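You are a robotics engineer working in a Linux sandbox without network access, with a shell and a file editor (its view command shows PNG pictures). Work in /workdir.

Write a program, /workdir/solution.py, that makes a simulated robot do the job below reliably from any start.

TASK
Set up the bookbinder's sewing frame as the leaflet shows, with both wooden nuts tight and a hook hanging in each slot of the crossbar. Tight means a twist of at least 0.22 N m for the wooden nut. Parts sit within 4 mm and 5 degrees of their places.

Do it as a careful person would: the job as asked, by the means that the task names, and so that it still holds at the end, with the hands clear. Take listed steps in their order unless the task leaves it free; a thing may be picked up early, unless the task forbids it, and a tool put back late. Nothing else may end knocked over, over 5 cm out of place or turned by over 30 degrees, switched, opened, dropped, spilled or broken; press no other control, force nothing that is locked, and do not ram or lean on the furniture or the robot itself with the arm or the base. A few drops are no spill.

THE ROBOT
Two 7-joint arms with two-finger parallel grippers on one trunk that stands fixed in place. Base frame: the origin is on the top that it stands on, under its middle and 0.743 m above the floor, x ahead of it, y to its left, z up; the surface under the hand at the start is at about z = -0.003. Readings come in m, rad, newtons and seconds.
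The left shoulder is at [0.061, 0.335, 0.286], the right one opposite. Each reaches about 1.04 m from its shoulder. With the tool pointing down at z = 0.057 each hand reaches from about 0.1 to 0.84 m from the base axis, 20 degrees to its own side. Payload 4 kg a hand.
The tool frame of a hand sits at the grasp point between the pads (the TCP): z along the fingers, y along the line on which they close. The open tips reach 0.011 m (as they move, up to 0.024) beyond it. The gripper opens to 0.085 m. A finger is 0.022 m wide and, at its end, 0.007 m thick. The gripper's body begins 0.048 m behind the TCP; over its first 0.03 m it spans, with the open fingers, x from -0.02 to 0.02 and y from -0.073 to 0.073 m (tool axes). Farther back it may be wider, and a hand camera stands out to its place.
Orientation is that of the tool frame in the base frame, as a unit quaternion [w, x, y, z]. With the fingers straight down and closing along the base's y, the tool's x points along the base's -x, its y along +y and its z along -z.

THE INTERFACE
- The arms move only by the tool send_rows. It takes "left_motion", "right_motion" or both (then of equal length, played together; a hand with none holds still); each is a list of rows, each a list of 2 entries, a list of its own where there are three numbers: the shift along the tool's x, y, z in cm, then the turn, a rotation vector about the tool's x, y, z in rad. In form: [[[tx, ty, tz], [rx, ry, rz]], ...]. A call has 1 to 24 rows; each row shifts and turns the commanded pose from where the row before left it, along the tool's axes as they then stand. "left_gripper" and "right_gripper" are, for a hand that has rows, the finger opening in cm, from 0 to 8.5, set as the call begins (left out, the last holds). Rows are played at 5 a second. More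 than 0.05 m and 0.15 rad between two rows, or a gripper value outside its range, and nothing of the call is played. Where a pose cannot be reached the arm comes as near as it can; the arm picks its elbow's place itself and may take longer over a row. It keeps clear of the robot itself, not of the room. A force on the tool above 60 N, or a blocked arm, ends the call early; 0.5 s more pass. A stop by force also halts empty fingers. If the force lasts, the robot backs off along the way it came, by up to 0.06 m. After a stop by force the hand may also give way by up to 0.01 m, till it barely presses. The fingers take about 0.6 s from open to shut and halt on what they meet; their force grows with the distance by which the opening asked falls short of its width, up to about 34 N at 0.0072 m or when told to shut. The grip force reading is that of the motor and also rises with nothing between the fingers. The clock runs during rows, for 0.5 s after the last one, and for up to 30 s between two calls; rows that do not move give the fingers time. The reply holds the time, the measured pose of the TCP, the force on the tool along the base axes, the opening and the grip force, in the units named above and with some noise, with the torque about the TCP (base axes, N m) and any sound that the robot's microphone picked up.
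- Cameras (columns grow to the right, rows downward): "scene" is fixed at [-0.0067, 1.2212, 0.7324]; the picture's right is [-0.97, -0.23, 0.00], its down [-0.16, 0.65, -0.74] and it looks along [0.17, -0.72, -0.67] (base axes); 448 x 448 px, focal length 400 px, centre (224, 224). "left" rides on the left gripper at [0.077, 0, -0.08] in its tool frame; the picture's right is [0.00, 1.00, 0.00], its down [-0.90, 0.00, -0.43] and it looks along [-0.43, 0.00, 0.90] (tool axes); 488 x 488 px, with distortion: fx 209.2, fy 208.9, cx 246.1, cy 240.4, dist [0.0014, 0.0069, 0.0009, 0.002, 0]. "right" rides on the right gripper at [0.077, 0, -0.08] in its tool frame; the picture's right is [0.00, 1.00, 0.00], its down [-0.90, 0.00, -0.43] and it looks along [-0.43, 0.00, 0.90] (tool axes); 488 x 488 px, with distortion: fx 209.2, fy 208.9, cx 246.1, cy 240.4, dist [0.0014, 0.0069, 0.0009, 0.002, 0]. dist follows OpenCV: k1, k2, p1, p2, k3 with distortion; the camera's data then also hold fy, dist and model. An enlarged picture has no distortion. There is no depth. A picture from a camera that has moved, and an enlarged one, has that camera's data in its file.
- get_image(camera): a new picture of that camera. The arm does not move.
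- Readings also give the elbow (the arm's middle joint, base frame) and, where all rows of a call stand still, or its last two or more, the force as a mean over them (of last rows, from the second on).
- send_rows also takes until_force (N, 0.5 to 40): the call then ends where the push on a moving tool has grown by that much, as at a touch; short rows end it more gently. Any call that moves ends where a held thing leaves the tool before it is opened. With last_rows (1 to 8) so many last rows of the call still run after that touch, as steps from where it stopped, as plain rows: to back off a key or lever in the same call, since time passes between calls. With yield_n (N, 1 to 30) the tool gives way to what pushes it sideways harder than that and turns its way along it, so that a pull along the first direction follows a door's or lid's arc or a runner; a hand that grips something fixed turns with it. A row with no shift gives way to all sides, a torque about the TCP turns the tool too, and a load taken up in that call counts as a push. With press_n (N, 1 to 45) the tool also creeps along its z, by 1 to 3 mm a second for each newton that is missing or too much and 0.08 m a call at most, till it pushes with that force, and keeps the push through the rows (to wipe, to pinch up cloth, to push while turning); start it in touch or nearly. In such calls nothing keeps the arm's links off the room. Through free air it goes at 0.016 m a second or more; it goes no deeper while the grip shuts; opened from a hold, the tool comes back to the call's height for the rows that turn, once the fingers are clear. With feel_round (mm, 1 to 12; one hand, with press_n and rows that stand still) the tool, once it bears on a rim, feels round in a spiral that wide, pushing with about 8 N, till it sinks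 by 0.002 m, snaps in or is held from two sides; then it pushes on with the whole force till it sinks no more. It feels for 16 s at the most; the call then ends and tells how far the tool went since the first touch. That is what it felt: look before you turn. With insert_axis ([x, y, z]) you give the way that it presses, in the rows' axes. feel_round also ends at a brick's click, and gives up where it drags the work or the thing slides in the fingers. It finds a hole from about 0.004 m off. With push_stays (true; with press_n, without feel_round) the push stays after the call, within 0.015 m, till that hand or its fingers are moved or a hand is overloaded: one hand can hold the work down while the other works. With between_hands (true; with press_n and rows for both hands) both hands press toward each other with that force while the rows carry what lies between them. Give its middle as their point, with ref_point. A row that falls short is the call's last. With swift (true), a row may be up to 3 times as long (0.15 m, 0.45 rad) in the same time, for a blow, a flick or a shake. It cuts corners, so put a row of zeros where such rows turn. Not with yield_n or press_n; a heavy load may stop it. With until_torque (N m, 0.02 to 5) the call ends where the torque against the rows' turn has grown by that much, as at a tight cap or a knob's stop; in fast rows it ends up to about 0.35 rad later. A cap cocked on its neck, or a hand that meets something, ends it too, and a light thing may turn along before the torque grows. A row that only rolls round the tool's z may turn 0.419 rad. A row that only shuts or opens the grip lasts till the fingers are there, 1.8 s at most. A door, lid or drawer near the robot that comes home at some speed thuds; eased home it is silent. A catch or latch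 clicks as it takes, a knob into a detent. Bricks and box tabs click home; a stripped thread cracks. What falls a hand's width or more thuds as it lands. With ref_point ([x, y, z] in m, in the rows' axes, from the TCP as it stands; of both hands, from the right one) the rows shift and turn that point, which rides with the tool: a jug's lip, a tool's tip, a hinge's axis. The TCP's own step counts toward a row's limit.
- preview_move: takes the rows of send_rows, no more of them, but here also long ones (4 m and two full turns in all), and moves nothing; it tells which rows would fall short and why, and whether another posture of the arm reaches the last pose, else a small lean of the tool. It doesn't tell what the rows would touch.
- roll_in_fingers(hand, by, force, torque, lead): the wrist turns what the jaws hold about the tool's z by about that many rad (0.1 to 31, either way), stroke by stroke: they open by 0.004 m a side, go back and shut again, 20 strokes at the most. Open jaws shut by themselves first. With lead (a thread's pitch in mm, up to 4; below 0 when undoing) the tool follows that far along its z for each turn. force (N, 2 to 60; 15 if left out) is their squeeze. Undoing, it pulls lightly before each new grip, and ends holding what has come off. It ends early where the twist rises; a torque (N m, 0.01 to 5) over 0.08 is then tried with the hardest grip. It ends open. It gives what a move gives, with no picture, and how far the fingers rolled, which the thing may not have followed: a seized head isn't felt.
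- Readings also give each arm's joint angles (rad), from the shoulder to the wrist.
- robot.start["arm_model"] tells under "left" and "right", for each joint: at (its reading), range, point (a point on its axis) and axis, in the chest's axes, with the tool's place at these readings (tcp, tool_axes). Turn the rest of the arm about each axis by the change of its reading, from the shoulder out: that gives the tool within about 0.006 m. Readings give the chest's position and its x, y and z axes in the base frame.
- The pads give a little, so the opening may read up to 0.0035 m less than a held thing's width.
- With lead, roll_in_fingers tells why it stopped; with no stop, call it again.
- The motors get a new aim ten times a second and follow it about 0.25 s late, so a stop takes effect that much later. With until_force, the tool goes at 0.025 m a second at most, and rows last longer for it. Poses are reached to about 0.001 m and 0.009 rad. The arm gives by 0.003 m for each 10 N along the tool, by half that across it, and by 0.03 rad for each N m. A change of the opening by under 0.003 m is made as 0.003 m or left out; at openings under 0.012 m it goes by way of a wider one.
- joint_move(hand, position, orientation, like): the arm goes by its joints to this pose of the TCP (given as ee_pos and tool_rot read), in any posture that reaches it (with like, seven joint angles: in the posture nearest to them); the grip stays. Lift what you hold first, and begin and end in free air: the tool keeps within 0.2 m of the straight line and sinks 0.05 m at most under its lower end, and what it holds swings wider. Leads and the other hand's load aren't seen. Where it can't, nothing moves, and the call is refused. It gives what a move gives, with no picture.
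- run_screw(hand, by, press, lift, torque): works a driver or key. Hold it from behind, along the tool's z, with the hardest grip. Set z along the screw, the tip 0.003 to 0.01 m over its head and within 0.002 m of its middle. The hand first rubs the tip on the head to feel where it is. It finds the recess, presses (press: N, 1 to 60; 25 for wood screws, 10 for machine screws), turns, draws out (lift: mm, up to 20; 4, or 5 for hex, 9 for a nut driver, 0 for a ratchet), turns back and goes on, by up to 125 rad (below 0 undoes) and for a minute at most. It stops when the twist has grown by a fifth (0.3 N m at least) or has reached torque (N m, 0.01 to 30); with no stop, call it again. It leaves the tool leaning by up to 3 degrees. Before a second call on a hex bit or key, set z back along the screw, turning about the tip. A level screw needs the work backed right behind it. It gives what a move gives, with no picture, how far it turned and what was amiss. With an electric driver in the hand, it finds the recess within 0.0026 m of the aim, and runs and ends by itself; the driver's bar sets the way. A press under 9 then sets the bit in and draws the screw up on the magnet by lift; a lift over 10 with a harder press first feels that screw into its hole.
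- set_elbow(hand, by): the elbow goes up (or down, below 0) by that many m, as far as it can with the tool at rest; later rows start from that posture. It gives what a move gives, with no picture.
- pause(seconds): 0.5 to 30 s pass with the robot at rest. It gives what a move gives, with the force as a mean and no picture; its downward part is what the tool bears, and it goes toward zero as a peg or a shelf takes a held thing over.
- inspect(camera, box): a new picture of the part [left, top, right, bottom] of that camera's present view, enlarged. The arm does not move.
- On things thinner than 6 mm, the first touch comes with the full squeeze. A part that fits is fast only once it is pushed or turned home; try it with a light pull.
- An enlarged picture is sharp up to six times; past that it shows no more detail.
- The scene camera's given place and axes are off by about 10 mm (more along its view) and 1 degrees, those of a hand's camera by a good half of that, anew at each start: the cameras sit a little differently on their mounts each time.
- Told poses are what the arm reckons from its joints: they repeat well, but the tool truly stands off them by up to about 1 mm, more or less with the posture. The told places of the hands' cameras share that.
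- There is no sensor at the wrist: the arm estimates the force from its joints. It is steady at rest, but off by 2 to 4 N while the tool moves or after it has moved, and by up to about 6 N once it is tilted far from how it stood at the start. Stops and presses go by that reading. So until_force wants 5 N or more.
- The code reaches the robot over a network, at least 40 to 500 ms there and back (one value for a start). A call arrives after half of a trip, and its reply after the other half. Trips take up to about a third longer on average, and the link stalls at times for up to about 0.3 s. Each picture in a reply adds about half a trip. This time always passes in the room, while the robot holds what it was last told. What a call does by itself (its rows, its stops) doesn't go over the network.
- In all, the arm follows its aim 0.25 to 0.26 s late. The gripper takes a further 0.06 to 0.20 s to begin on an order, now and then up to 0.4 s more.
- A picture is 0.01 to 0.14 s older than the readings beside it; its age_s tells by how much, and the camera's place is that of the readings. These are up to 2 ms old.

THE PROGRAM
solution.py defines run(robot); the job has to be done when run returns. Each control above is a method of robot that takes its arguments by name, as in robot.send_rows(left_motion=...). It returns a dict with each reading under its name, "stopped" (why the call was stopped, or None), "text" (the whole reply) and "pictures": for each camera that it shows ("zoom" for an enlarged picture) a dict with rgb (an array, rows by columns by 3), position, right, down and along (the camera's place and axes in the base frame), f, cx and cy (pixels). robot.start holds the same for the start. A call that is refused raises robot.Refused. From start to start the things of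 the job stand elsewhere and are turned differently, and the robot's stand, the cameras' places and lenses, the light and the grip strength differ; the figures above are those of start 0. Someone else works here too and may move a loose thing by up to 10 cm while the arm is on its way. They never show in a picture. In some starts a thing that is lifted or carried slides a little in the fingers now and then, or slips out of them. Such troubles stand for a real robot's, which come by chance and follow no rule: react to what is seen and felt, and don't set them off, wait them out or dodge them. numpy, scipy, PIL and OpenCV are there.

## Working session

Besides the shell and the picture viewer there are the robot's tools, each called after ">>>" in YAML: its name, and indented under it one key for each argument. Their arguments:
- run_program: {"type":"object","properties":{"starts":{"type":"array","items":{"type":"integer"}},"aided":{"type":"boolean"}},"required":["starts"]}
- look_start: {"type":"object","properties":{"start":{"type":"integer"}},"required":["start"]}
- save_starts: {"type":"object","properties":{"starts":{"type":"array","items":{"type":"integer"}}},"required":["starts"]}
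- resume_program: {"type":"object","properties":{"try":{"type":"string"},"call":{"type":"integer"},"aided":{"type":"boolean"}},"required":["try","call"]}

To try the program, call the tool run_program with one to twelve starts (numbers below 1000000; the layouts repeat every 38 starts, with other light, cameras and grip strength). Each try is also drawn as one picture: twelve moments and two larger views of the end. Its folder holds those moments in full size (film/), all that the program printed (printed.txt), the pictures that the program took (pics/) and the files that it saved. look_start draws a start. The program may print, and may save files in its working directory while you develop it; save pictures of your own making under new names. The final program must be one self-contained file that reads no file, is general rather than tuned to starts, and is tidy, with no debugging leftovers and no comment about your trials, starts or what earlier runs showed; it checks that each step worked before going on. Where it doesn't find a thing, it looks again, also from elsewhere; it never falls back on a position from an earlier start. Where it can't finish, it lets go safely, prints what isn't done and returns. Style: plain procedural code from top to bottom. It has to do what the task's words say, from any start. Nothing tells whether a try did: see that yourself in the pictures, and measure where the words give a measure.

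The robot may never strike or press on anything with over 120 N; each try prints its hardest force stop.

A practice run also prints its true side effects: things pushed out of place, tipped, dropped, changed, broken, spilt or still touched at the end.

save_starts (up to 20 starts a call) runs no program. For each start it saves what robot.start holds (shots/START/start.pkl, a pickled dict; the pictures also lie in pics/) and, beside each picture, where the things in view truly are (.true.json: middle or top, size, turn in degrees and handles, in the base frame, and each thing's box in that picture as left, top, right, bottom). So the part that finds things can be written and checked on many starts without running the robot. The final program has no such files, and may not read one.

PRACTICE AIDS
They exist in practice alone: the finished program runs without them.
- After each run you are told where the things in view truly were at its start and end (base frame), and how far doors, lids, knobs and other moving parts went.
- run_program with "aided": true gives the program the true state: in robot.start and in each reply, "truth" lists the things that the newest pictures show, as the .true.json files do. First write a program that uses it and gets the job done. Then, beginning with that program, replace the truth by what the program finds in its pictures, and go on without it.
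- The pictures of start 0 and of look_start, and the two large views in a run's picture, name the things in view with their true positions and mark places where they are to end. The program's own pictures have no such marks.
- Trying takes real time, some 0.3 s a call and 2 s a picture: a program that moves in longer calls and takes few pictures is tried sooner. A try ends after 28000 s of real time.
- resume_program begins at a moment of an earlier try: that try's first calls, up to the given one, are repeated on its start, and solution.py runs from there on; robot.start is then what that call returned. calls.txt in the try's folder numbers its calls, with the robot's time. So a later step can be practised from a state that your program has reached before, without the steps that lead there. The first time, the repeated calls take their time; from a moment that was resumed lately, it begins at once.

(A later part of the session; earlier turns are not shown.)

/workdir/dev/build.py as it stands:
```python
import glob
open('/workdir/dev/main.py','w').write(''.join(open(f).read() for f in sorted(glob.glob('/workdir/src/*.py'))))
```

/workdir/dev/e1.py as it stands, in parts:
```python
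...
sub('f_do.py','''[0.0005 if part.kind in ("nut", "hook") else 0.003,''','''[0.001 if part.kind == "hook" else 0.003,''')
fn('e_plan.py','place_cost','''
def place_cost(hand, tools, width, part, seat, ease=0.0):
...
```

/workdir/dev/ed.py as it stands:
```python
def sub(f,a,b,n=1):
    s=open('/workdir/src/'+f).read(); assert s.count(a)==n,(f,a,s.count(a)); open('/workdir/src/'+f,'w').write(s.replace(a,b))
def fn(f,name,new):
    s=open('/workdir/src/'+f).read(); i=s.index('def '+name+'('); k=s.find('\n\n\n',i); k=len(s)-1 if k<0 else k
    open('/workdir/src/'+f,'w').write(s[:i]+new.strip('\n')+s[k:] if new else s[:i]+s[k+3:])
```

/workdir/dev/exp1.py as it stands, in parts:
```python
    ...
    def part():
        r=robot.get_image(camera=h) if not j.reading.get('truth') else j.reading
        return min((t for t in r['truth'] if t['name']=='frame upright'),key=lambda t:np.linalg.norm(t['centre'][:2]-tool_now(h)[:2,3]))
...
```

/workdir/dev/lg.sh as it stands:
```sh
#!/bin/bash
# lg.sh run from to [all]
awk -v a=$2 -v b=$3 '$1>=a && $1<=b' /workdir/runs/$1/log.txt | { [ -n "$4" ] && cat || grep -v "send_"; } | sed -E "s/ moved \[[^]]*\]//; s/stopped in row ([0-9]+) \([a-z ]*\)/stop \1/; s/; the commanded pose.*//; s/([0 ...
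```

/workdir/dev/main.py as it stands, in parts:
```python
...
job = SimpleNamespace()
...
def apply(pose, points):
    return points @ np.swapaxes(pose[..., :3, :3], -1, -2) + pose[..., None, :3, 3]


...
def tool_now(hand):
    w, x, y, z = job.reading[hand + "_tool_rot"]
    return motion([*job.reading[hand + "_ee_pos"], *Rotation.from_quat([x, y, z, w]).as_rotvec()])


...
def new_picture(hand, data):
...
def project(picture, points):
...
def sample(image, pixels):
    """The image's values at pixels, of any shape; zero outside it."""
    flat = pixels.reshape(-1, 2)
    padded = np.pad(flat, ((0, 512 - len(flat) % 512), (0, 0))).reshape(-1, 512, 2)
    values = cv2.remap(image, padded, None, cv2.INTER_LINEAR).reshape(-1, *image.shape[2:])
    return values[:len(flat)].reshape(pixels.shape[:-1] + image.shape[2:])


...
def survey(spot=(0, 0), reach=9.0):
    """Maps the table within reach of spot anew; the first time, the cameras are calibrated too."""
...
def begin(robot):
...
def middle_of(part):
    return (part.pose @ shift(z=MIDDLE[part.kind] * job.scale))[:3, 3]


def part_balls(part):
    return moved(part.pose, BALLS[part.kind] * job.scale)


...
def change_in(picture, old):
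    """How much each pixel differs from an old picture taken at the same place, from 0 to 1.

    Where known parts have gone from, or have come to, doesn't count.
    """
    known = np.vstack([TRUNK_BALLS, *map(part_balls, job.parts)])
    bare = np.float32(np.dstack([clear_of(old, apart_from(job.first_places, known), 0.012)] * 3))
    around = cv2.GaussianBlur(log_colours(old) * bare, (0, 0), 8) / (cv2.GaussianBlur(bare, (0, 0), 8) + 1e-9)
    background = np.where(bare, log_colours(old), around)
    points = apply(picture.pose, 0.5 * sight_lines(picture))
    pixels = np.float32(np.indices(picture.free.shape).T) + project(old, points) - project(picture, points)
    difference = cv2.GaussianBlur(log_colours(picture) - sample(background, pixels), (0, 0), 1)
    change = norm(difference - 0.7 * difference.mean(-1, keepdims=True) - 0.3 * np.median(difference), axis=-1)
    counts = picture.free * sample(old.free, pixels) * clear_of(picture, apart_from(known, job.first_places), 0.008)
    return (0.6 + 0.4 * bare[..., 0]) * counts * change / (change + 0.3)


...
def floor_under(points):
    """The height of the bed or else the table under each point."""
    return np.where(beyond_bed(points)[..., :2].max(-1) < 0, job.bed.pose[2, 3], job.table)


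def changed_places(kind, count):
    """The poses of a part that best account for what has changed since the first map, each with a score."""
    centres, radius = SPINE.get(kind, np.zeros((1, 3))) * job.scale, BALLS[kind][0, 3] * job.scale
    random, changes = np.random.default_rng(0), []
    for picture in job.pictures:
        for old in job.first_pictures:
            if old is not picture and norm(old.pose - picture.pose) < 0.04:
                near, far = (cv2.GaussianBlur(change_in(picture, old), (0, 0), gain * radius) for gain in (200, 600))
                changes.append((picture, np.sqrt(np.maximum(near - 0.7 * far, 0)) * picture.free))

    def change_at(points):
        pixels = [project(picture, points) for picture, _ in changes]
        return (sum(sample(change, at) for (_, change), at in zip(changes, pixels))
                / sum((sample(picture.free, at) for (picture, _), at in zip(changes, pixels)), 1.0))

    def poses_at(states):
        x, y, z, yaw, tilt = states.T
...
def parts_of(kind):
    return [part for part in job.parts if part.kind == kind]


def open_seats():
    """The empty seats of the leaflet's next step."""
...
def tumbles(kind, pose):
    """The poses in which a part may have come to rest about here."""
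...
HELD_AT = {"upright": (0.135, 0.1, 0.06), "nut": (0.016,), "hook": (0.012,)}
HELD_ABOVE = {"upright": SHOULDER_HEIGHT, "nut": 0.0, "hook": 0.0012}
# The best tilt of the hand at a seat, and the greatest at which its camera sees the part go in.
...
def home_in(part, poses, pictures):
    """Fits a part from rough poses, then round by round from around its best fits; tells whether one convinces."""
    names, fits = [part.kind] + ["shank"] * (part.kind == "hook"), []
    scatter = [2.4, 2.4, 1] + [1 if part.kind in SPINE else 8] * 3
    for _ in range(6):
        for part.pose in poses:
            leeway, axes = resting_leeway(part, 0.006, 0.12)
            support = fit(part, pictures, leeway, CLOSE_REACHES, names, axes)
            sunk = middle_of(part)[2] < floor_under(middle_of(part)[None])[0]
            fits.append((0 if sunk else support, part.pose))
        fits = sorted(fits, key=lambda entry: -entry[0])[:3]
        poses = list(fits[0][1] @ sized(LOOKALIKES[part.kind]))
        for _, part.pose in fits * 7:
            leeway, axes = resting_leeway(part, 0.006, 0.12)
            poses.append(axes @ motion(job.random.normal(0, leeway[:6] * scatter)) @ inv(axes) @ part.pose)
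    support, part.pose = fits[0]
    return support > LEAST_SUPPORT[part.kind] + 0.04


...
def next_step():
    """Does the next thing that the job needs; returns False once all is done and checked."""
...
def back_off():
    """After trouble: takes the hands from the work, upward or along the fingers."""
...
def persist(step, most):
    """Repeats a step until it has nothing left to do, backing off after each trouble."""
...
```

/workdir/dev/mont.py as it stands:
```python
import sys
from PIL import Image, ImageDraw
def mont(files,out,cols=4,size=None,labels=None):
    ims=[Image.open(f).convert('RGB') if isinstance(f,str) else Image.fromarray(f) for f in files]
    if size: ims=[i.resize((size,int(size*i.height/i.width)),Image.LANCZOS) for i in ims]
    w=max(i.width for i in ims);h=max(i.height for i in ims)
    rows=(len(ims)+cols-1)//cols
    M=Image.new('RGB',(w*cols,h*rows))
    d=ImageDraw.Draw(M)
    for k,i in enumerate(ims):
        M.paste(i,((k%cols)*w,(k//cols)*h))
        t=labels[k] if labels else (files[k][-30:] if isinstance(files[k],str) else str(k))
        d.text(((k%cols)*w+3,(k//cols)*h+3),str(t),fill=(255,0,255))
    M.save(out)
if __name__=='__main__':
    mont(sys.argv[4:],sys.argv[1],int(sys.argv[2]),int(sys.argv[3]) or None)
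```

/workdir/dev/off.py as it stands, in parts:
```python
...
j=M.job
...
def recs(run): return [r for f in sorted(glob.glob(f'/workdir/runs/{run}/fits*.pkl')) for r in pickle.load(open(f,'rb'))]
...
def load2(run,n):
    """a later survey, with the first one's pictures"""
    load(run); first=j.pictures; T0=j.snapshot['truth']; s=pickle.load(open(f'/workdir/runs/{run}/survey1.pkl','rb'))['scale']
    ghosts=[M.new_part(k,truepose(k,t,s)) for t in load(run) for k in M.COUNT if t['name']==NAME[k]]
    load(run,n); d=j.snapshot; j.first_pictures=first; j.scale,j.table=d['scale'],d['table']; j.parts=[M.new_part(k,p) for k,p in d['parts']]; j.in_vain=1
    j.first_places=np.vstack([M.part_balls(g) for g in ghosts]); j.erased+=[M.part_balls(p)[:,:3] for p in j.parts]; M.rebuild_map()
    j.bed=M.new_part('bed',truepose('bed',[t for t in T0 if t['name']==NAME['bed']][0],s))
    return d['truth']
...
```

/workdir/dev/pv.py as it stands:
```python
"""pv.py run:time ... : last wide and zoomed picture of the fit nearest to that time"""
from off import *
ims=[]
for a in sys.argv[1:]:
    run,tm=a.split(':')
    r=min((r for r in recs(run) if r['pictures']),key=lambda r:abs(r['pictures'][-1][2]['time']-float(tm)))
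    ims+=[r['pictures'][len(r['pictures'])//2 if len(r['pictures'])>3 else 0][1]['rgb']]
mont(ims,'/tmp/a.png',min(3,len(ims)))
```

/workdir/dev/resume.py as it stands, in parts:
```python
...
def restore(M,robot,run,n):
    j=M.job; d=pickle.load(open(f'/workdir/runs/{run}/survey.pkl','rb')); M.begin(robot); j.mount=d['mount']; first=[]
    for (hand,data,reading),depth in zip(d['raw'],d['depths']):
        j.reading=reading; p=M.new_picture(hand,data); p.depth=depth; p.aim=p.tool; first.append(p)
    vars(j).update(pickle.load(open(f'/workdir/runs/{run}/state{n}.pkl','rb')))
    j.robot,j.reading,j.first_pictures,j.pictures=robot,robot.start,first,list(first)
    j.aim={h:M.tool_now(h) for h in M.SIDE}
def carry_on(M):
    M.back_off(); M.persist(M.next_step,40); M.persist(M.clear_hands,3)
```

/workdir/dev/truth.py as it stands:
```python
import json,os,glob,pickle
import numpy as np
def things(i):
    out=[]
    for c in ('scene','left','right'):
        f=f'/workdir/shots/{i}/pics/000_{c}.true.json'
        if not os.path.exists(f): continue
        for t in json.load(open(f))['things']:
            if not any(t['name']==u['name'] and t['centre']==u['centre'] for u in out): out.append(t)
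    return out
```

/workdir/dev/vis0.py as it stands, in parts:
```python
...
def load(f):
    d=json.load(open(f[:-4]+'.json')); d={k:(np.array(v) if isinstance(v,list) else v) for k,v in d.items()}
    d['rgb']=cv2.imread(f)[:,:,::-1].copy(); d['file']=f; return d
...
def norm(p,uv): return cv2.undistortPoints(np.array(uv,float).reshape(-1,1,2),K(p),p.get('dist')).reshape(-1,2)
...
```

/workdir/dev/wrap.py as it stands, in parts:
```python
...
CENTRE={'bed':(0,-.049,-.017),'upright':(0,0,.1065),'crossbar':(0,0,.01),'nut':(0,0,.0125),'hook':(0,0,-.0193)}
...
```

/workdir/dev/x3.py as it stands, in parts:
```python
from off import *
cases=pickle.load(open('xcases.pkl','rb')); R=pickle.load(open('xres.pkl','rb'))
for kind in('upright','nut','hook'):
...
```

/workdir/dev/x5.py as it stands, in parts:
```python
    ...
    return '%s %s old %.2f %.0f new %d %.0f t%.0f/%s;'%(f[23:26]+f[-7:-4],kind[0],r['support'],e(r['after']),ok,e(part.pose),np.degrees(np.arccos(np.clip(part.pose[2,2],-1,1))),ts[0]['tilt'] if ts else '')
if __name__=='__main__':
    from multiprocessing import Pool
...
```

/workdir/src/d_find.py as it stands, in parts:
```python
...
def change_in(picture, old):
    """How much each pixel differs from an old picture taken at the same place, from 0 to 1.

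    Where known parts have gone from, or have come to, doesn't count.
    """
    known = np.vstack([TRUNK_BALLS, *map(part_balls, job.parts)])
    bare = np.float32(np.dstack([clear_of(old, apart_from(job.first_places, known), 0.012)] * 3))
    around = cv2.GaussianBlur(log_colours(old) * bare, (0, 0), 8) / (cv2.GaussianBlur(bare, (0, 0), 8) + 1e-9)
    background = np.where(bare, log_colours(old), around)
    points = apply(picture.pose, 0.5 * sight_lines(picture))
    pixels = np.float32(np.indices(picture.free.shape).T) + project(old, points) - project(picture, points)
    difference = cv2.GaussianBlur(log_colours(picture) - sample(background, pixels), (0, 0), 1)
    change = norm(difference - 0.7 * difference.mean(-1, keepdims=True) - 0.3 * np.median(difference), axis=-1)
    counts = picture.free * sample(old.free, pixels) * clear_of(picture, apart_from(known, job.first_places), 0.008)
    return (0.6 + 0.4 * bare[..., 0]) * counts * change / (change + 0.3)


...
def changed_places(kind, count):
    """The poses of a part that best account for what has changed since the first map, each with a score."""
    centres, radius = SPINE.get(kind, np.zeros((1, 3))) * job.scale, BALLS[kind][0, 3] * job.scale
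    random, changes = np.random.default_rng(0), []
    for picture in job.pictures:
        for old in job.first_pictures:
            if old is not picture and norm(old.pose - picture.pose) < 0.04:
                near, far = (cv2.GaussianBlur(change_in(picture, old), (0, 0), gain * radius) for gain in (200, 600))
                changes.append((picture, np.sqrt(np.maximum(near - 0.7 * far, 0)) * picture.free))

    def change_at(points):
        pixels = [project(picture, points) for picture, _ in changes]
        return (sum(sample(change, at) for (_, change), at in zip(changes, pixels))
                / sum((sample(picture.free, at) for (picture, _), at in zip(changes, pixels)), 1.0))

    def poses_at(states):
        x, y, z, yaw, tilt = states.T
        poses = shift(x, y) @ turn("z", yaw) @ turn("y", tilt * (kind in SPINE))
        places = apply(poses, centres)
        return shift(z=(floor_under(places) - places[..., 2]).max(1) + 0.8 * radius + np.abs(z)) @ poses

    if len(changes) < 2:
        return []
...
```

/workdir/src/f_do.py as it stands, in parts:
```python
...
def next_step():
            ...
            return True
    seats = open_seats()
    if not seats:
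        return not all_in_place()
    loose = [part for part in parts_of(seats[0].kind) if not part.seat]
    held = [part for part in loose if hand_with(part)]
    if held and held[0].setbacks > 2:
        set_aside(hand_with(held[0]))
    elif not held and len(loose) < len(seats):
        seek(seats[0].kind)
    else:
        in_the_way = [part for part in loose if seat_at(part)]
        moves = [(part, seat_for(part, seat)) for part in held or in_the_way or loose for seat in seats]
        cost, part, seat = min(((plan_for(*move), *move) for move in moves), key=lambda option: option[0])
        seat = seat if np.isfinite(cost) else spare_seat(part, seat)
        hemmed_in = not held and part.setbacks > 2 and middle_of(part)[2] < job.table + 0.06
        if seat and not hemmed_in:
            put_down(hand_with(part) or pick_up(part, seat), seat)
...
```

View /tmp/a.png

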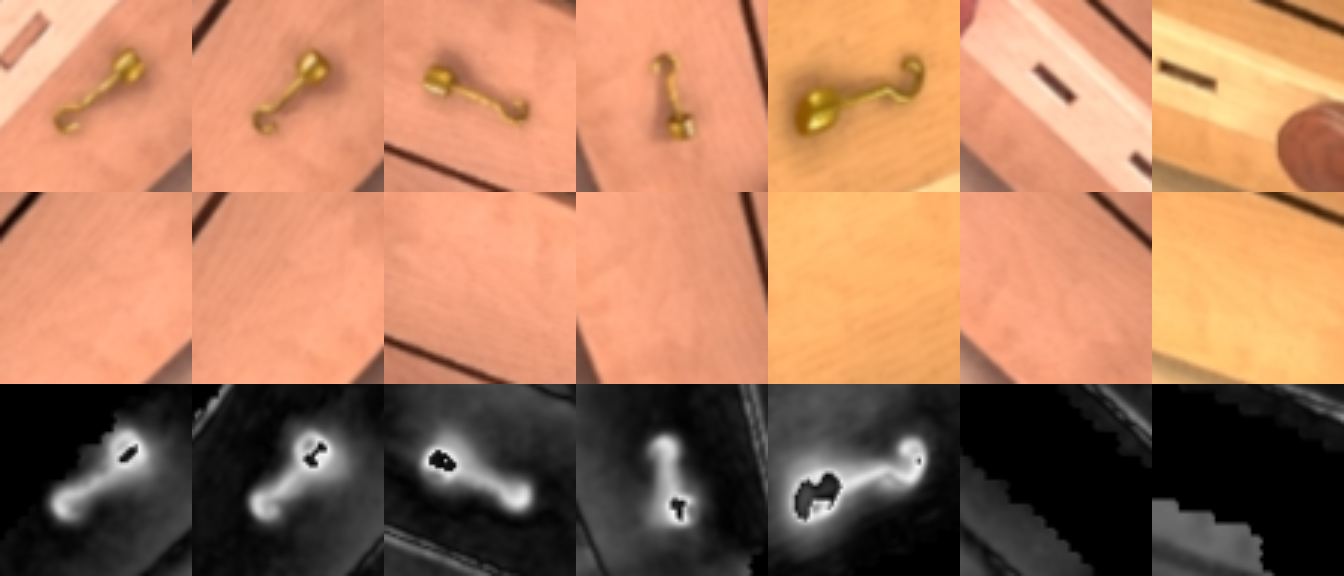

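```bash
cd /workdir/dev && python - <<'E'
import pickle
for n in ('',11):
    d=pickle.load(open(f'/workdir/runs/051_start204/survey{n}.pkl','rb')); print([(t['name'],t['centre'],t['yaw']) for t in d['truth'] if t['name'] in('leaflet','hook stand','sewing frame bed')])
E
time timeout 575 python t11.py new
```

```text
[('sewing frame bed', [0.455, 0.322, 0.016], -130.0), ('leaflet', [0.609, 0.149, 0.135], -134.0)]
[('sewing frame bed', [0.454, 0.322, 0.016], -130.0), ('leaflet', [0.655, 0.118, 0.135], -127.0)]
crossbar --00900010100000010 2s [('045_181', '2', 11)]
upright ---109900990909109000903210000000 2s [('045_180', '2', 100), ('045_180', '3', 90), ('045_182', '2', 0), ('045_182', '3', 90), ('045_185', '1', 69), ('045_185', '3', 93), ('050_198', '2', 90), ('050_201', '1', 100)]
nut --00000900000000000000000000000000000 1s [('045_182', '6', 0)]
hook 000000000000000000901001100900909100 1s [('050_200', '9', 89), ('051_204', '23', 82), ('051_205', '7', 82), ('051_208', '6', 84)]
real	6m51.566s
user	13m5.106s
sys	0m5.263s
```

```bash
cd /workdir && cat > dev/when.py <<'E'
import pickle,glob,re,sys,numpy as np
for run in sys.argv[2:]:
  last=None; prev=None
  for f in sorted(glob.glob(run+'/fits*.pkl')):
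    r=pickle.load(open(f,'rb'))[0]
    t=[x for x in r['truth'] if x['name']==sys.argv[1] and (last is None or np.hypot(*np.subtract(x['centre'],last[0])[:2])<.2)]
    tm=r['pictures'][-1][2]['time'] if r['pictures'] else None
    if t:
        s=(t[0]['centre'],t[0]['yaw'],t[0].get('tilt'))
        if last and s!=last: print(run,'between',prev,tm,last,'->',s)
        last=s; prev=tm
E
python dev/when.py leaflet runs/051_start204 runs/051_start205 runs/051_start207 runs/050* runs/045* runs/044*
```

```text
runs/051_start204 between 855.4 1003.1 ([0.609, 0.149, 0.135], -134.0, 0) -> ([0.655, 0.118, 0.135], -127.0, 0)
runs/050_start203 between 378.0 846.4 ([0.616, 0.014, 0.135], -91.0, 0) -> ([0.616, 0.015, 0.135], -91.0, 0)
runs/045_start182 between 589.1 715.5 ([0.681, 0.074, 0.128], -137.0, 0) -> ([0.681, 0.073, 0.128], -137.0, 0)
runs/045_start182 between 1954.8 2086.6 ([0.681, 0.073, 0.128], -137.0, 0) -> ([0.682, 0.073, 0.128], -136.0, 0)
runs/045_start182 between 2567.9 2608.3 ([0.682, 0.073, 0.128], -136.0, 0) -> ([0.686, 0.07, 0.128], -136.0, 0)
runs/045_start182 between 2608.3 2645.2 ([0.686, 0.07, 0.128], -136.0, 0) -> ([0.687, 0.069, 0.128], -135.0, 0)
runs/045_start182 between 2676.9 2809.8 ([0.687, 0.069, 0.128], -135.0, 0) -> ([0.689, 0.069, 0.128], -135.0, 0)
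```

```bash
cd /workdir && dev/lg.sh 051_start204 660 1060 a | sed -E 's/ M \[[^]]*\]//' | cut -c1-150; cd dev; python pv.py 051_start204:855 051_start204:1003
```

```text
 660.1 send_ l {'until_force': 6.5} p [0.5824, 0.4064, 0.1561] F [-1.6, -1.2, 2.1] w 0.0245 
 661.0 < lower short -0.1
 662.0 send_ l {'left_gripper': 4.1071} p [0.5824, 0.4064, 0.158] F [-1.0, -0.8, -2.0] w 0.0417 
 666.5 send_ l {'left_gripper': 8.5} p [0.5822, 0.4063, 0.2901] F [0.9, -1.6, -0.7] w 0.0848 
 674.0 rest upright sup 0.81 at [585. 397. 118.] err [-0.2 0.9 0.6] yaw 0.3 tilt 0.0/0
 674.0 > spare_seat upright upright
 674.0 > pick_up upright upright
 692.6 rest upright sup 0.83 at [792. 447. 16.] err [-0.3 -0.7 -0. ] yaw 0.7 tilt 90.1/90
 695.5 send_ l {'left_gripper': 4.1071} p [0.7807, 0.4316, 0.0948] F [-1.5, 1.8, -1.5] w 0.0411 
 699.2 send_ l {'until_force': 7} p [0.7865, 0.4398, 0.0249] F [-0.8, -0.2, 0.2] w 0.0411 
 700.3 rest upright sup 0.84 at [791. 447. 16.] err [-0.6 -0.8 -0. ] yaw 0.8 tilt 90.3/90
 702.3 send_ l {'left_gripper': 0} p [0.7869, 0.4398, 0.0257] F [-0.9, -0.3, 0.1] w 0.0245 
 704.8 < pick_up left tilt 9
 704.8 > put_down left upright
 718.2 held upright sup 0.76 at [520. 800. 80.] err [ 1.3 -0.2 3.2] yaw 0.7 tilt 91.4/90
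 729.7 send_ l {'until_force': 6.5} p [0.527, 0.8042, 0.0254] F [0.3, -0.1, -1.1] w 0.0245 stop 6: force
 730.5 < lower short 2.0
 731.8 send_ l {'left_gripper': 4.1071} p [0.5261, 0.803, 0.0264] F [0.5, 0.0, -2.8] w 0.0411 
 734.7 send_ l {'left_gripper': 8.5} p [0.5262, 0.8031, 0.0961] F [0.5, -1.0, -0.6] w 0.0852 
 741.4 rest upright sup 0.79 at [517. 801. 17.] err [ 0.7 -0.5 0.5] yaw 1.5 tilt 90.3/90
 741.4 > pick_up upright upright
 769.1 rest upright sup 0.73 at [516. 802. 17.] err [0.4 0.1 1. ] yaw 1.6 tilt 90.7/90
 771.5 send_ l {'left_gripper': 4.1071} p [0.4401, 0.7617, 0.0774] F [-2.0, -0.4, -0.7] w 0.0408 
 775.2 send_ l {'until_force': 7} p [0.4831, 0.7841, 0.0263] F [-1.9, -0.7, 1.7] w 0.0408 
 776.5 rest upright sup 0.81 at [517. 802. 17.] err [0.9 0.4 1. ] yaw 1.1 tilt 88.9/90
 778.7 send_ l {'left_gripper': 0} p [0.4828, 0.7841, 0.0264] F [-1.8, -0.8, 1.6] w 0.0248 
 781.1 < pick_up left tilt 43
 781.1 > put_down left upright
 801.9 held upright sup 0.96 at [404. 178. 196.] err [ 0. -0.5 0.2] yaw -0.1 tilt 0.4/0
 801.9 base bed sup 0.96 at [456. 322. 16.] err [ 0.6 -0.1 0.5] yaw 0.3 tilt 0.0/0
 814.8 send_ l {'until_force': 6.5} p [0.4091, 0.192, 0.1557] F [-1.9, -2.9, -1.3] w 0.0248 stop 12: force
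 815.6 < lower short -0.5
 816.7 send_ l {'left_gripper': 4.1071} p [0.4094, 0.1915, 0.1566] F [-1.2, -3.0, -2.3] w 0.0408 
 820.4 send_ l {'left_gripper': 8.5} p [0.408, 0.1914, 0.29] F [-0.2, -1.9, -2.4] w 0.0848 
 827.6 rest upright sup 0.89 at [405. 181. 117.] err [-0.3 0.7 0.4] yaw 0.3 tilt 0.0/0
 827.6 > pick_up crossbar crossbar
 840.4 rest crossbar sup 0.86 at [563. 553. 10.] err [ 1.3 -0.5 1.3] yaw -0.1 tilt 0.0/0
 848.6 rest crossbar sup 0.93 at [563. 554. 10.] err [ 0.5 -0.3 1.2] yaw -0.1 tilt 0.0/0
 850.6 send_ l {'left_gripper': 5.1518} p [0.5632, 0.5534, 0.0952] F [0.4, -0.2, 0.0] w 0.052 
 854.2 send_ l {'until_force': 7} p [0.5631, 0.5539, 0.0243] F [-0.9, -0.4, -0.2] w 0.052 
 855.4 rest crossbar sup 0.82 at [562. 554. 10.] err [ 0.2 -0.1 1.2] yaw -0.1 tilt 0.0/0
 857.7 send_ l {'left_gripper': 0} p [0.5633, 0.5539, 0.0247] F [-0.9, -0.4, -0.1] w 0.0352 
 860.4 < pick_up left tilt -0
 860.4 > put_down left crossbar
 879.0 TEST DROP crossbar [549.2 244.2 279.3]
 880.5 send_ l {'left_gripper': 8.5} p [0.5493, 0.2441, 0.3052] F [-0.6, 0.0, 0.2] w 0.0852 ['heard: thud']
 881.9 send_ l {'left_gripper': 0} p [0.5494, 0.2441, 0.305] F [-0.5, 0.0, 0.3] w 0.0 
 881.9 !! put_down the crossbar slipped out of the fingers state 3
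 883.2 send_ l {'left_gripper': 1.6} p [0.5494, 0.2441, 0.305] F [-0.6, 0.0, 0.5] w 0.016 
 885.7 send_ l {'left_gripper': 8.5} p [0.5494, 0.2441, 0.305] F [-0.4, -0.1, 0.5] w 0.0852 
 887.4 send_ r {'right_gripper': 8.5} p [0.3465, -0.2413, 0.4196] F [-0.2, 1.7, -3.2] w 0.0852 
 887.4 > seek crossbar
 887.4 > survey 
 977.6 suspect 4 crossbar 1 at [558. 235. 12.] err [0.1 0.5 2.6] yaw -0.2 tilt 0.0/0
 977.6 suspect 4 crossbar 25 at [495. 289. 202.] err [-63.1 54.2 193.4] yaw 4.3 tilt 0.0/0
 977.6 suspect 4 crossbar 30 at [549. 240. 16.] err [-8.8 4.8 6.7] yaw -0.0 tilt 0.0/0
 977.6 > look_at crossbar 
1003.1 rest crossbar sup 0.92 at [558. 235. 10.] err [-0.1 -0. 1.1] yaw 0.0 tilt 0.0/0
1003.1 > spare_seat crossbar crossbar
1003.1 > drag_out crossbar
1003.1 > look_at crossbar 
1028.3 rest crossbar sup 0.89 at [559. 235. 11.] err [0.7 0.4 1.6] yaw 0.0 tilt 0.0/0
1028.3 > plan_drag crossbar
1028.3 < plan_drag 12.0 right tilt 17 way [-14.6 -37.2]
1046.7 send_ r {'right_gripper': 2.1311} p [0.346, -0.2413, 0.4204] F [0.6, -1.3, -2.6] w 0.0216 
```

View /tmp/a.png

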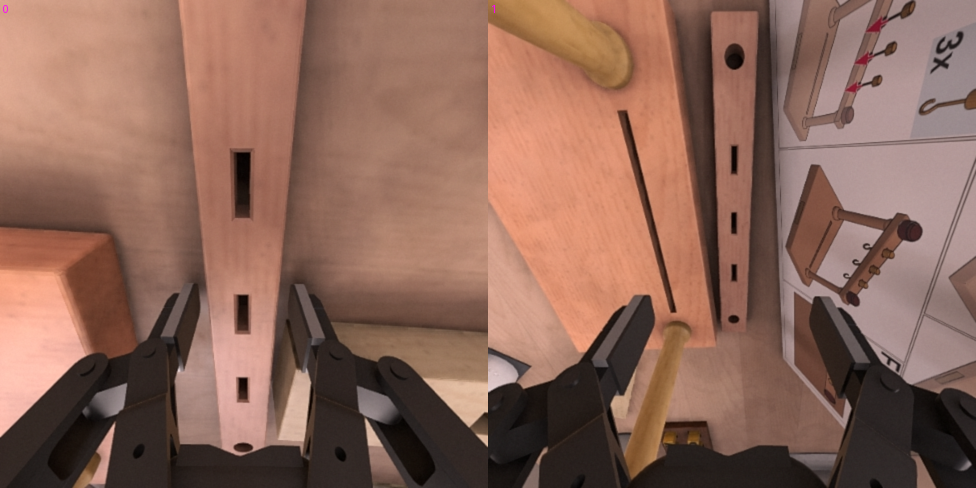

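```bash
cd /workdir/dev && cat > t16.py <<'E'
"""variants of changed_places: rank and margin of the true part"""
from off import *
import inspect,re
from multiprocessing import Pool
from wrap import CENTRE
A=inspect.getsource(M.change_in); B=inspect.getsource(M.changed_places)
def variant(w=1.,tol=0,reg=1.0,mix=0.):
    a=A.replace("return (0.6 + 0.4 * bare[..., 0]) * counts * change / (change + 0.3)","return (0.6 + 0.4 * bare[..., 0]) * counts * change / (change + 0.3), counts")
    if tol: a=a.replace("    change = norm(",f"""    offset=np.median(difference); was=cv2.GaussianBlur(sample(background,pixels),(0,0),1); now=was+difference; K=np.ones(({tol},{tol}))
    difference={mix}*difference+{1-mix}*(now-np.clip(now-offset,cv2.erode(was,K),cv2.dilate(was,K)))
    change = norm(""")
    b=B.replace("near, far = (cv2.GaussianBlur(change_in(picture, old),","ch, counts = change_in(picture, old)\n                near, far = (cv2.GaussianBlur(ch,").replace("0)) * picture.free))",f"0)) * picture.free, np.float32({w}*picture.free+{1-w}*counts)))")
    b=b.replace("for picture, _ in changes","for picture, _, _ in changes").replace("(_, change), at","(_, change, _), at").replace("sample(picture.free, at) for (picture, _), at in zip(changes, pixels)), 1.0)",f"sample(c, at) for (_, _, c), at in zip(changes, pixels)), {reg})")
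    return a+'\n'+b
V={'now':variant(),'w.3':variant(.3),'w0r2':variant(0,reg=2.),'w.3tol5':variant(.3,5,mix=.3)}
def one(c):
    run,n,kind,t=c; cv2.setNumThreads(1)
    try: load2(run,n)
    except Exception as e: return None
    out={}
    for name,src in V.items():
        exec(src,vars(M)); S=M.changed_places(kind,8); out[name]=(9,0)
        far=[e[1] for e in S if np.linalg.norm(e[0][:2,3]-t['centre'][:2])>.06]
        for k,e in enumerate(S):
            P=M.tumbles(kind,e[0]); C=M.apply(P,np.array([CENTRE[kind]])*j.scale)[:,0]
            if (np.linalg.norm(C-t['centre'],axis=1)<.018).any(): out[name]=(k,e[1]/max(far,default=.1)); break
    return out
if __name__=='__main__':
    C=[c for c in pickle.load(open('cases.pkl','rb')) if c[2] in sys.argv]+[('051_start204','11','hook',dict(centre=[.436,.329,.041],tilt=82))]
    R=Pool(2).map(one,C,1)
    for kind in M.COUNT:
        E=[r for c,r in zip(C,R) if c[2]==kind and r]
        for name in V if E else []: print(kind,'%8s'%name,''.join(str(r[name][0]) for r in E),np.percentile([r[name][1] for r in E],[15,25,50,75]).round(2))
E
time timeout 575 python t16.py hook nut
```

```text
nut      now 00000300000000000000000000000000000 [1.3 1.4 1.6 1.8]
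nut      w.3 00000900000000000000000000000000000 [1.2 1.3 1.5 1.7]
nut     w0r2 02001902002211100121001110000012212 [0.8 0.9 1.  1.1]
nut  w.3tol5 00000900000000000000000000000000000 [1.3 1.4 1.6 1.9]
hook      now 0000000000100000009010011009009091009 [0.9 1.  1.1 1.4]
hook      w.3 0000000000100900000000000009009000000 [1.  1.1 1.2 1.4]
hook     w0r2 2231190210011901100202113319119010400 [0.7 0.8 0.9 1. ]
hook  w.3tol5 0000000000000900000000000009009010000 [1.1 1.1 1.3 1.5]
real	5m27.450s
user	10m43.064s
sys	0m2.501s
```

```bash
cd /workdir/dev && cat > /tmp/e.py <<'E'
import sys; sys.path.insert(0,'/workdir/dev')
from ed import *
sub('d_find.py','''    """How much each pixel differs from an old picture taken at the same place, from 0 to 1.
''','''    """How much each pixel differs from an old picture taken at the same place, from 0 to 1, and which pixels count.
''')
sub('d_find.py','''counts * change / (change + 0.3)
''','''counts * change / (change + 0.3), counts
''')
sub('d_find.py','''                near, far = (cv2.GaussianBlur(change_in(picture, old), (0, 0), gain * radius) for gain in (200, 600))
                changes.append((picture, np.sqrt(np.maximum(near - 0.7 * far, 0)) * picture.free))

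    def change_at(points):
        pixels = [project(picture, points) for picture, _ in changes]
        return (sum(sample(change, at) for (_, change), at in zip(changes, pixels))
                / sum((sample(picture.free, at) for (picture, _), at in zip(changes, pixels)), 1.0))
''','''                change, counts = change_in(picture, old)
                near, far = (cv2.GaussianBlur(change, (0, 0), gain * radius) for gain in (200, 600))
                weight = np.float32(0.4 * picture.free + 0.6 * counts)
                changes.append((picture, np.sqrt(np.maximum(near - 0.7 * far, 0)) * picture.free, weight))

    def change_at(points):
        total, weights = 0.0, 1.0
        for picture, change, weight in changes:
            pixels = project(picture, points)
            total, weights = total + sample(change, pixels), weights + sample(weight, pixels)
        return total / weights
''')
E
python /tmp/e.py; time timeout 575 python t11.py
```

```text
crossbar --00000010100000000 2s []
upright ---000900990029009010902110020001 1s [('045_180', '3', 90), ('045_182', '2', 0), ('045_182', '3', 90), ('045_185', '3', 93), ('050_198', '2', 90), ('050_201', '1', 100)]
nut --00000100000000000000000000000000000 1s []
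hook 000000000010030000000000000900900000 1s [('051_204', '23', 82), ('051_205', '7', 82)]
real	6m23.411s
user	12m32.620s
sys	0m4.237s
```

```bash
cd /workdir/dev && cat > /tmp/e.py <<'E'
import sys; sys.path.insert(0,'/workdir/dev')
from ed import *
sub('e_plan.py','"hook": 0.0012}','"hook": 0.0015}')
sub('f_do.py','''            sunk = middle_of(part)[2] < floor_under(middle_of(part)[None])[0]
            fits.append((0 if sunk else support, part.pose))
''','''            middle, lowest = middle_of(part), part_balls(part)[:, 2].min()
            sunk = middle[2] < floor_under(middle[None])[0] or lowest < job.table - 0.005
            fits.append((0 if sunk else support, part.pose))
''')
E
python /tmp/e.py; python build.py; cat > res.sh <<'E'
#!/bin/bash
# res.sh RUN STATE : writes a resuming solution.py and prints the call to resume from
t=$(grep -E "state $2\$" /workdir/runs/$1/log.txt | awk '{print $1}')
awk -v t=$t '$2<=t+1.0' /workdir/runs/$1/calls.txt | tail -4; echo "state at $t"
cat > /workdir/solution.py <<F
import sys; sys.path.insert(0,'/workdir/dev')
import main as M, wrap, resume
def run(robot):
    def body(spy,*a):
        resume.restore(M,spy,'$1',$2); resume.carry_on(M)
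    wrap.go(robot,M,max_trouble=${3:-8},body=body)
F
E
chmod +x res.sh; ./res.sh 051_start207 2
```

```text
249 523.4 s send_rows
250 524.6 s pause
251 524.8 s get_image
252 525.1 s inspect
state at 524.6
```

```bash
cd /workdir && sed -n 250,256p runs/051_start207/calls.txt; cat > dev/resume.py <<'E'
"""Restores the job of an earlier wrapped try, for resume_program."""
import pickle, numpy as np
def restore(M,robot,run,n):
    j=M.job; d=pickle.load(open(f'/workdir/runs/{run}/survey.pkl','rb')); M.begin(robot); j.mount=d['mount']; first=[]
    for (hand,data,reading),depth in zip(d['raw'],d['depths']):
        j.reading=reading; p=M.new_picture(hand,data); p.depth=depth; p.aim=p.tool; first.append(p)
    vars(j).update(pickle.load(open(f'/workdir/runs/{run}/state{n}.pkl','rb')))
    j.robot,j.reading,j.first_pictures,j.pictures=robot,robot.pause(seconds=.5),first,list(first)
    j.aim={h:M.tool_now(h) for h in M.SIDE}
def carry_on(M):
    kind=M.open_seats()[0].kind
    def step(): return sum(bool(p.seat) for p in M.parts_of(kind))<M.COUNT[kind] and M.next_step()
    M.back_off(); M.persist(step,40)
E
```

```text
250 524.6 s pause
251 524.8 s get_image
252 525.1 s inspect
253 539.0 s send_rows
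254 539.9 s send_rows
255 540.8 s send_rows
256 541.7 s send_rows
```

>>> resume_program:
  try: "051_start207"
  call: 252
  aided: true

```text
start 207: the program ran to its end; ended at 845 s after 148 calls; force stops 0; side effects: none; picture: runs/055_start207/film.png
truly, at the start (base frame, m): sewing frame bed middle [0.318, -0.156, 0.01], turned 1.0 degrees; frame upright middle [0.218, 0.345, 0.105], turned 152.0 degrees; frame upright middle [0.231, 0.152, 0.105], turned 163.0 degrees; crossbar middle [0.243, 0.022, 0.002], turned -179.0 degrees; tape hook middle [0.349, -0.338, 0.052], turned -89.0 degrees; tape hook middle [0.35, -0.397, 0.052], turned -89.0 degrees; tape hook middle [0.35, -0.456, 0.052], turned -89.0 degrees; wooden nut middle [0.471, 0.182, 0.005], turned 75.0 degrees; wooden nut middle [0.103, 0.202, 0.005], turned -171.0 degrees; leaflet middle [0.679, -0.121, 0.129], turned -90.0 degrees; hook stand middle [0.35, -0.397, 0.032], turned -89.0 degrees; letter o type middle [0.367, -0.542, 0.009], turned -89.0 degrees; letter p type middle [0.367, -0.586, 0.009], turned -89.0 degrees; letter a type middle [0.317, -0.542, 0.009], turned -89.0 degrees; letter r type middle [0.368, -0.63, 0.009], turned -89.0 degrees; letter e type middle [0.318, -0.586, 0.009], turned -89.0 degrees
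truly, at the end (base frame, m): sewing frame bed middle [0.318, -0.156, 0.01], turned 1.0 degrees; frame upright middle [0.172, -0.106, 0.113], turned -178.0 degrees; frame upright middle [0.46, -0.1, 0.113], turned -178.0 degrees; crossbar middle [0.316, -0.104, 0.199], turned 1.0 degrees; tape hook middle [0.349, -0.338, 0.052], turned -89.0 degrees; tape hook middle [0.35, -0.397, 0.052], turned -89.0 degrees; tape hook middle [0.35, -0.456, 0.052], turned -89.0 degrees; wooden nut middle [0.471, 0.182, 0.005], turned 75.0 degrees; wooden nut middle [0.103, 0.202, 0.005], turned -171.0 degrees; hook stand middle [0.35, -0.397, 0.032], turned -89.0 degrees; leaflet middle [0.679, -0.121, 0.129], turned -90.0 degrees
Trouble: the crossbar is not where it was put
```

```bash
cd /workdir && dev/lg.sh 055_start207 0 760 a | grep -A12 "< plan_drag" | sed -E 's/ M \[[^]]*\]//' | cut -c1-140; dev/res.sh 051_start208 8 10; awk '$2>2204 && $2<2207' runs/051_start208/calls.txt
```

```text
 627.3 < plan_drag 3.7 right tilt 26 way [-1.6 60. ]
 645.6 send_ r {'right_gripper': 1.4000} p [0.0246, -0.7785, 0.4203] F [-0.1, 0.7, -1.5] w 0.0137 
 662.8 send_ r {'until_force': 7} p [0.3151, -0.034, 0.0523] F [2.7, -0.1, -0.5] w 0.0137 
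 664.7 send_ r {'until_force': 7} p [0.3154, -0.0342, 0.0395] F [1.4, -0.4, 1.9] w 0.0137 stop 6: force
 668.9 send_ r {'until_force': 20} p [0.314, 0.0244, 0.0391] F [1.9, -2.7, 5.5] w 0.0144 
 669.8 send_ r {'right_gripper': 1.4000} p [0.314, 0.0248, 0.039] F [2.0, -2.1, 4.9] w 0.0144 
 674.1 send_ r {'right_gripper': 8.5} p [0.3442, 0.0263, 0.1084] F [1.0, -1.4, -0.3] w 0.0852 
 680.6 rest crossbar sup 0.38 at [315. 34. 3.] err [ 1.1 20.6 1.3] yaw -0.1 tilt 0.0/0
 680.6 > look_at crossbar 
 697.6 rest crossbar sup 0.31 at [313. 28. 3.] err [-0.6 14.8 1.3] yaw -0.2 tilt 0.0/0
 697.6 !! drag_out the crossbar is not where it was put state 0
 700.5 send_ l {'left_gripper': 8.5} p [0.505, 0.3973, 0.4401] F [-0.2, 0.5, -0.5] w 0.0852 
 702.3 send_ r {'right_gripper': 8.5} p [0.3131, 0.0259, 0.1078] F [0.4, 0.7, -1.1] w 0.0852 
924 2203.6 s send_rows
925 2204.9 s pause
926 2205.1 s get_image
927 2205.4 s inspect
state at 2204.9
925 2204.9 s pause
926 2205.1 s get_image
927 2205.4 s inspect
```

```bash
cd /workdir/dev && cat > /tmp/e.py <<'E'
import sys; sys.path.insert(0,'/workdir/dev')
from ed import *
sub('f_do.py','''    elif not held and len(loose) < len(seats):
''','''    elif not loose or (not held and len(loose) < len(seats) and job.in_vain < 3):
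''')
E
python /tmp/e.py; python build.py
```

```text
(no output)
```

>>> resume_program:
  try: "051_start208"
  call: 927
  aided: true

```text
start 208: the program ran to its end; ended at 4197 s after 671 calls; force stops 0; side effects: none; picture: runs/056_start208/film.png
truly, at the start (base frame, m): sewing frame bed middle [0.361, 0.371, 0.015], turned -77.0 degrees; frame upright middle [0.432, 0.715, 0.098], turned -166.0 degrees; frame upright middle [0.131, 0.703, 0.098], turned 75.0 degrees; crossbar middle [0.436, 0.599, 0.008], turned 7.0 degrees; tape hook middle [0.195, 0.094, 0.052], turned -87.0 degrees; tape hook middle [0.198, 0.042, 0.052], turned -87.0 degrees; tape hook middle [0.201, -0.009, 0.052], turned -87.0 degrees; wooden nut middle [0.148, 0.429, 0.01], turned -64.0 degrees; wooden nut middle [0.089, 0.617, 0.01], turned 7.0 degrees; letter o type middle [0.348, -0.093, 0.018], turned -90.0 degrees; letter a type middle [0.292, -0.093, 0.018], turned -90.0 degrees; letter p type middle [0.348, -0.142, 0.018], turned -90.0 degrees; hook stand middle [0.198, 0.042, 0.034], turned -87.0 degrees; letter e type middle [0.292, -0.142, 0.018], turned -90.0 degrees; letter r type middle [0.348, -0.191, 0.018], turned -90.0 degrees; letter g type middle [0.293, -0.191, 0.018], turned -90.0 degrees
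truly, at the end (base frame, m): sewing frame bed middle [0.413, 0.334, 0.015], turned -102.0 degrees; frame upright middle [0.432, 0.201, 0.105], turned -102.0 degrees; frame upright middle [0.486, 0.448, 0.105], turned 78.0 degrees; crossbar middle [0.459, 0.324, 0.18], turned -103.0 degrees; tape hook middle [0.418, 0.329, 0.037], turned 161.0 degrees; tape hook middle [0.49, 0.215, 0.005], turned 168.0 degrees; tape hook middle [0.48, 0.339, 0.036], turned 131.0 degrees; wooden nut middle [0.432, 0.201, 0.21], turned -128.0 degrees; wooden nut middle [0.486, 0.448, 0.21], turned 28.0 degrees; leaflet middle [0.625, 0.325, 0.131], turned -94.0 degrees; hook stand middle [0.308, 0.126, 0.053], turned 50.0 degrees; letter o type middle [0.348, -0.093, 0.018], turned -90.0 degrees; letter y type middle [0.349, -0.289, 0.018], turned -90.0 degrees; letter l type middle [0.293, -0.289, 0.018], turned -90.0 degrees; letter a type middle [0.292, -0.093, 0.018], turned -90.0 degrees; steel chase middle [0.317, -0.441, 0.007], turned -90.0 degrees
Trouble: the fingers met something on their way to the hook
Trouble: the hook is not where it was
Trouble: one hook is not to be seen
Trouble: one hook is not to be seen
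Trouble: one hook is not to be seen
Trouble: the hook is not where it was
Trouble: one hook is not to be seen
Trouble: the hook is not where it was
Trouble: one hook is not to be seen
Trouble: one hook is not to be seen
stopped by the wrapper
```

```bash
cd /workdir && python dev/when.py "sewing frame bed" runs/056_start208; dev/lg.sh 056_start208 0 2700 a | grep -v "suspect\|look_at\|NUT" | sed -E 's/ M \[[^]]*\]//' | cut -c1-150 | head -50
```

```text
runs/056_start208 between 2416.1 2793.3 ([0.359, 0.369, 0.015], -78.0, 0) -> ([0.413, 0.334, 0.015], -102.0, 0)
2208.7 send_ l {'left_gripper': 8.5} p [0.1014, 0.627, 0.4195] F [0.4, -0.2, 0.2] w 0.0852 
2211.3 send_ r {'right_gripper': 8.5} p [0.4611, 0.1505, 0.1856] F [-0.3, -0.6, -0.8] w 0.0852 
2211.3 > seek hook
2211.3 > survey 
2299.4 rest hook sup 0.73 at [488. 216. 1.] err [ 1.3 -0.7 -3.8] yaw -1.1 tilt 80.0/82
2299.4 > spare_seat hook hook
2299.4 > drag_out hook
2337.4 rest hook sup 0.74 at [393. 378. 33.] err [ 1.9 0.8 -2.7] yaw -0.5 tilt 82.4/83
2337.4 > plan_drag hook
2337.4 < plan_drag 12.0 left tilt -52 way [31.4 24.7]
2345.5 send_ l {'left_gripper': 3.5999} p [0.3929, 0.3783, 0.2455] F [-0.2, -0.5, 1.8] w 0.0356 
2360.7 send_ l {'until_force': 7} p [0.4141, 0.412, 0.0637] F [6.6, -0.1, 1.8] w 0.036 
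2362.1 send_ l {'until_force': 7} p [0.414, 0.4115, 0.0566] F [6.8, -2.6, 2.7] w 0.036 
2363.4 send_ l {'left_gripper': 0} p [0.4124, 0.4113, 0.0559] F [2.4, -2.7, 3.5] w 0.0176 
2366.6 send_ l {'until_force': 20} p [0.4434, 0.4369, 0.0562] F [0.4, -2.0, 3.4] w 0.0176 
2367.7 send_ l {'left_gripper': 3.5999} p [0.4436, 0.4373, 0.0558] F [1.2, -1.7, 0.3] w 0.0364 
2371.9 send_ l {'left_gripper': 8.5} p [0.47, 0.4848, 0.1074] F [2.0, -1.6, -0.8] w 0.0852 
2380.3 rest hook sup 0.65 at [420. 401. 35.] err [29.4 23.7 -0.6] yaw 2.8 tilt 81.1/83
2380.3 > pick_up hook hook
2398.3 rest hook sup 0.59 at [420. 399. 34.] err [28.7 21.9 -1.6] yaw 80.8 tilt 82.1/83
2401.5 send_ l {'left_gripper': 3.4698} p [0.4615, 0.4852, 0.0999] F [-1.2, 2.3, 0.7] w 0.036 
2403.7 send_ l {'until_force': 7} p [0.4518, 0.4676, 0.0835] F [-2.1, -0.2, -1.5] w 0.0356 stop 7: force
2403.7 !! pick_up the fingers met something on their way to the hook state 0
2406.2 send_ l {'left_gripper': 8.5} p [0.4642, 0.4879, 0.1032] F [1.4, -2.5, -0.7] w 0.0852 
2408.0 send_ r {'right_gripper': 8.5} p [0.36, -0.3299, 0.42] F [0.1, 0.3, 0.9] w 0.0852 
2408.0 > pick_up hook hook
2416.1 rest hook sup 0.26 at [422. 397. 35.] err [31.5 20.4 -1.5] yaw -83.5 tilt 98.2/83
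2416.1 !! pick_up the hook is not where it was state 1
2420.0 send_ l {'left_gripper': 8.5} p [0.4731, 0.5032, 0.118] F [2.4, -1.7, 0.3] w 0.0852 
2421.8 send_ r {'right_gripper': 8.5} p [0.36, -0.3299, 0.42] F [0.0, 0.2, 0.9] w 0.0852 
2421.8 > seek hook
2421.8 > survey 
2592.8 !! seek one hook is not to be seen state 2
2605.8 send_ l {'left_gripper': 8.5} p [0.411, 0.5081, 0.269] F [0.2, -0.8, 0.5] w 0.0852 
2607.6 send_ r {'right_gripper': 8.5} p [0.3595, -0.3297, 0.4202] F [-1.4, -0.1, 0.9] w 0.0852 
2607.6 > seek hook
2607.6 > survey
```

```bash
cd /workdir && awk '$2>2415 && $2<2470' runs/056_start208/calls.txt | tr '\n' ';'; echo; cd dev; cat > /tmp/q.py <<'E'
import sys; sys.path.insert(0,'/workdir/dev')
from off import *
R=recs('056_start208'); ims=[r['pictures'][len(r['pictures'])//2][1]['rgb'] for r in R[1:5]]
d=pickle.load(open('/workdir/runs/056_start208/survey1.pkl','rb'))
print([(h,r['time'],r[h+'_ee_pos']) for h,_,r in d['raw']][:5]); print([(t['centre'],t['yaw']) for t in d['truth'] if 'bed' in t['name']])
ims+=[x['rgb'] for _,x,_ in d['raw'][:4]]
mont(ims,'/tmp/a.png',4)
E
python /tmp/q.py
```

```text
1013 2416.1 s pause;1014 2416.3 s get_image;1015 2416.7 s inspect;1016 2419.1 s send_rows;1017 2420.0 s send_rows;1018 2420.9 s send_rows;1019 2421.8 s send_rows;1020 2425.7 s joint_move;1021 2425.9 s get_image;1022 2431.6 s joint_move;1023 2431.8 s get_image;1024 2436.7 s joint_move;1025 2439.2 s joint_move;1026 2439.4 s get_image;1027 2443.7 s joint_move;1028 2443.9 s get_image;1029 2452.2 s joint_move;1030 2452.4 s get_image;1031 2457.5 s joint_move;1032 2457.7 s get_image;1033 2462.1 s joint_move;1034 2462.4 s get_image;1035 2467.5 s joint_move;1036 2467.8 s get_image;
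[('left', 2425.7, [0.4443, 0.457, 0.4197]), ('left', 2431.6, [0.4979, 0.2827, 0.4194]), ('left', 2439.2, [0.2317, 0.7347, 0.4198]), ('left', 2443.7, [0.1014, 0.6255, 0.4204]), ('left', 2452.2, [0.5064, 0.7309, 0.42])]
[([0.413, 0.334, 0.015], -102.0)]
```

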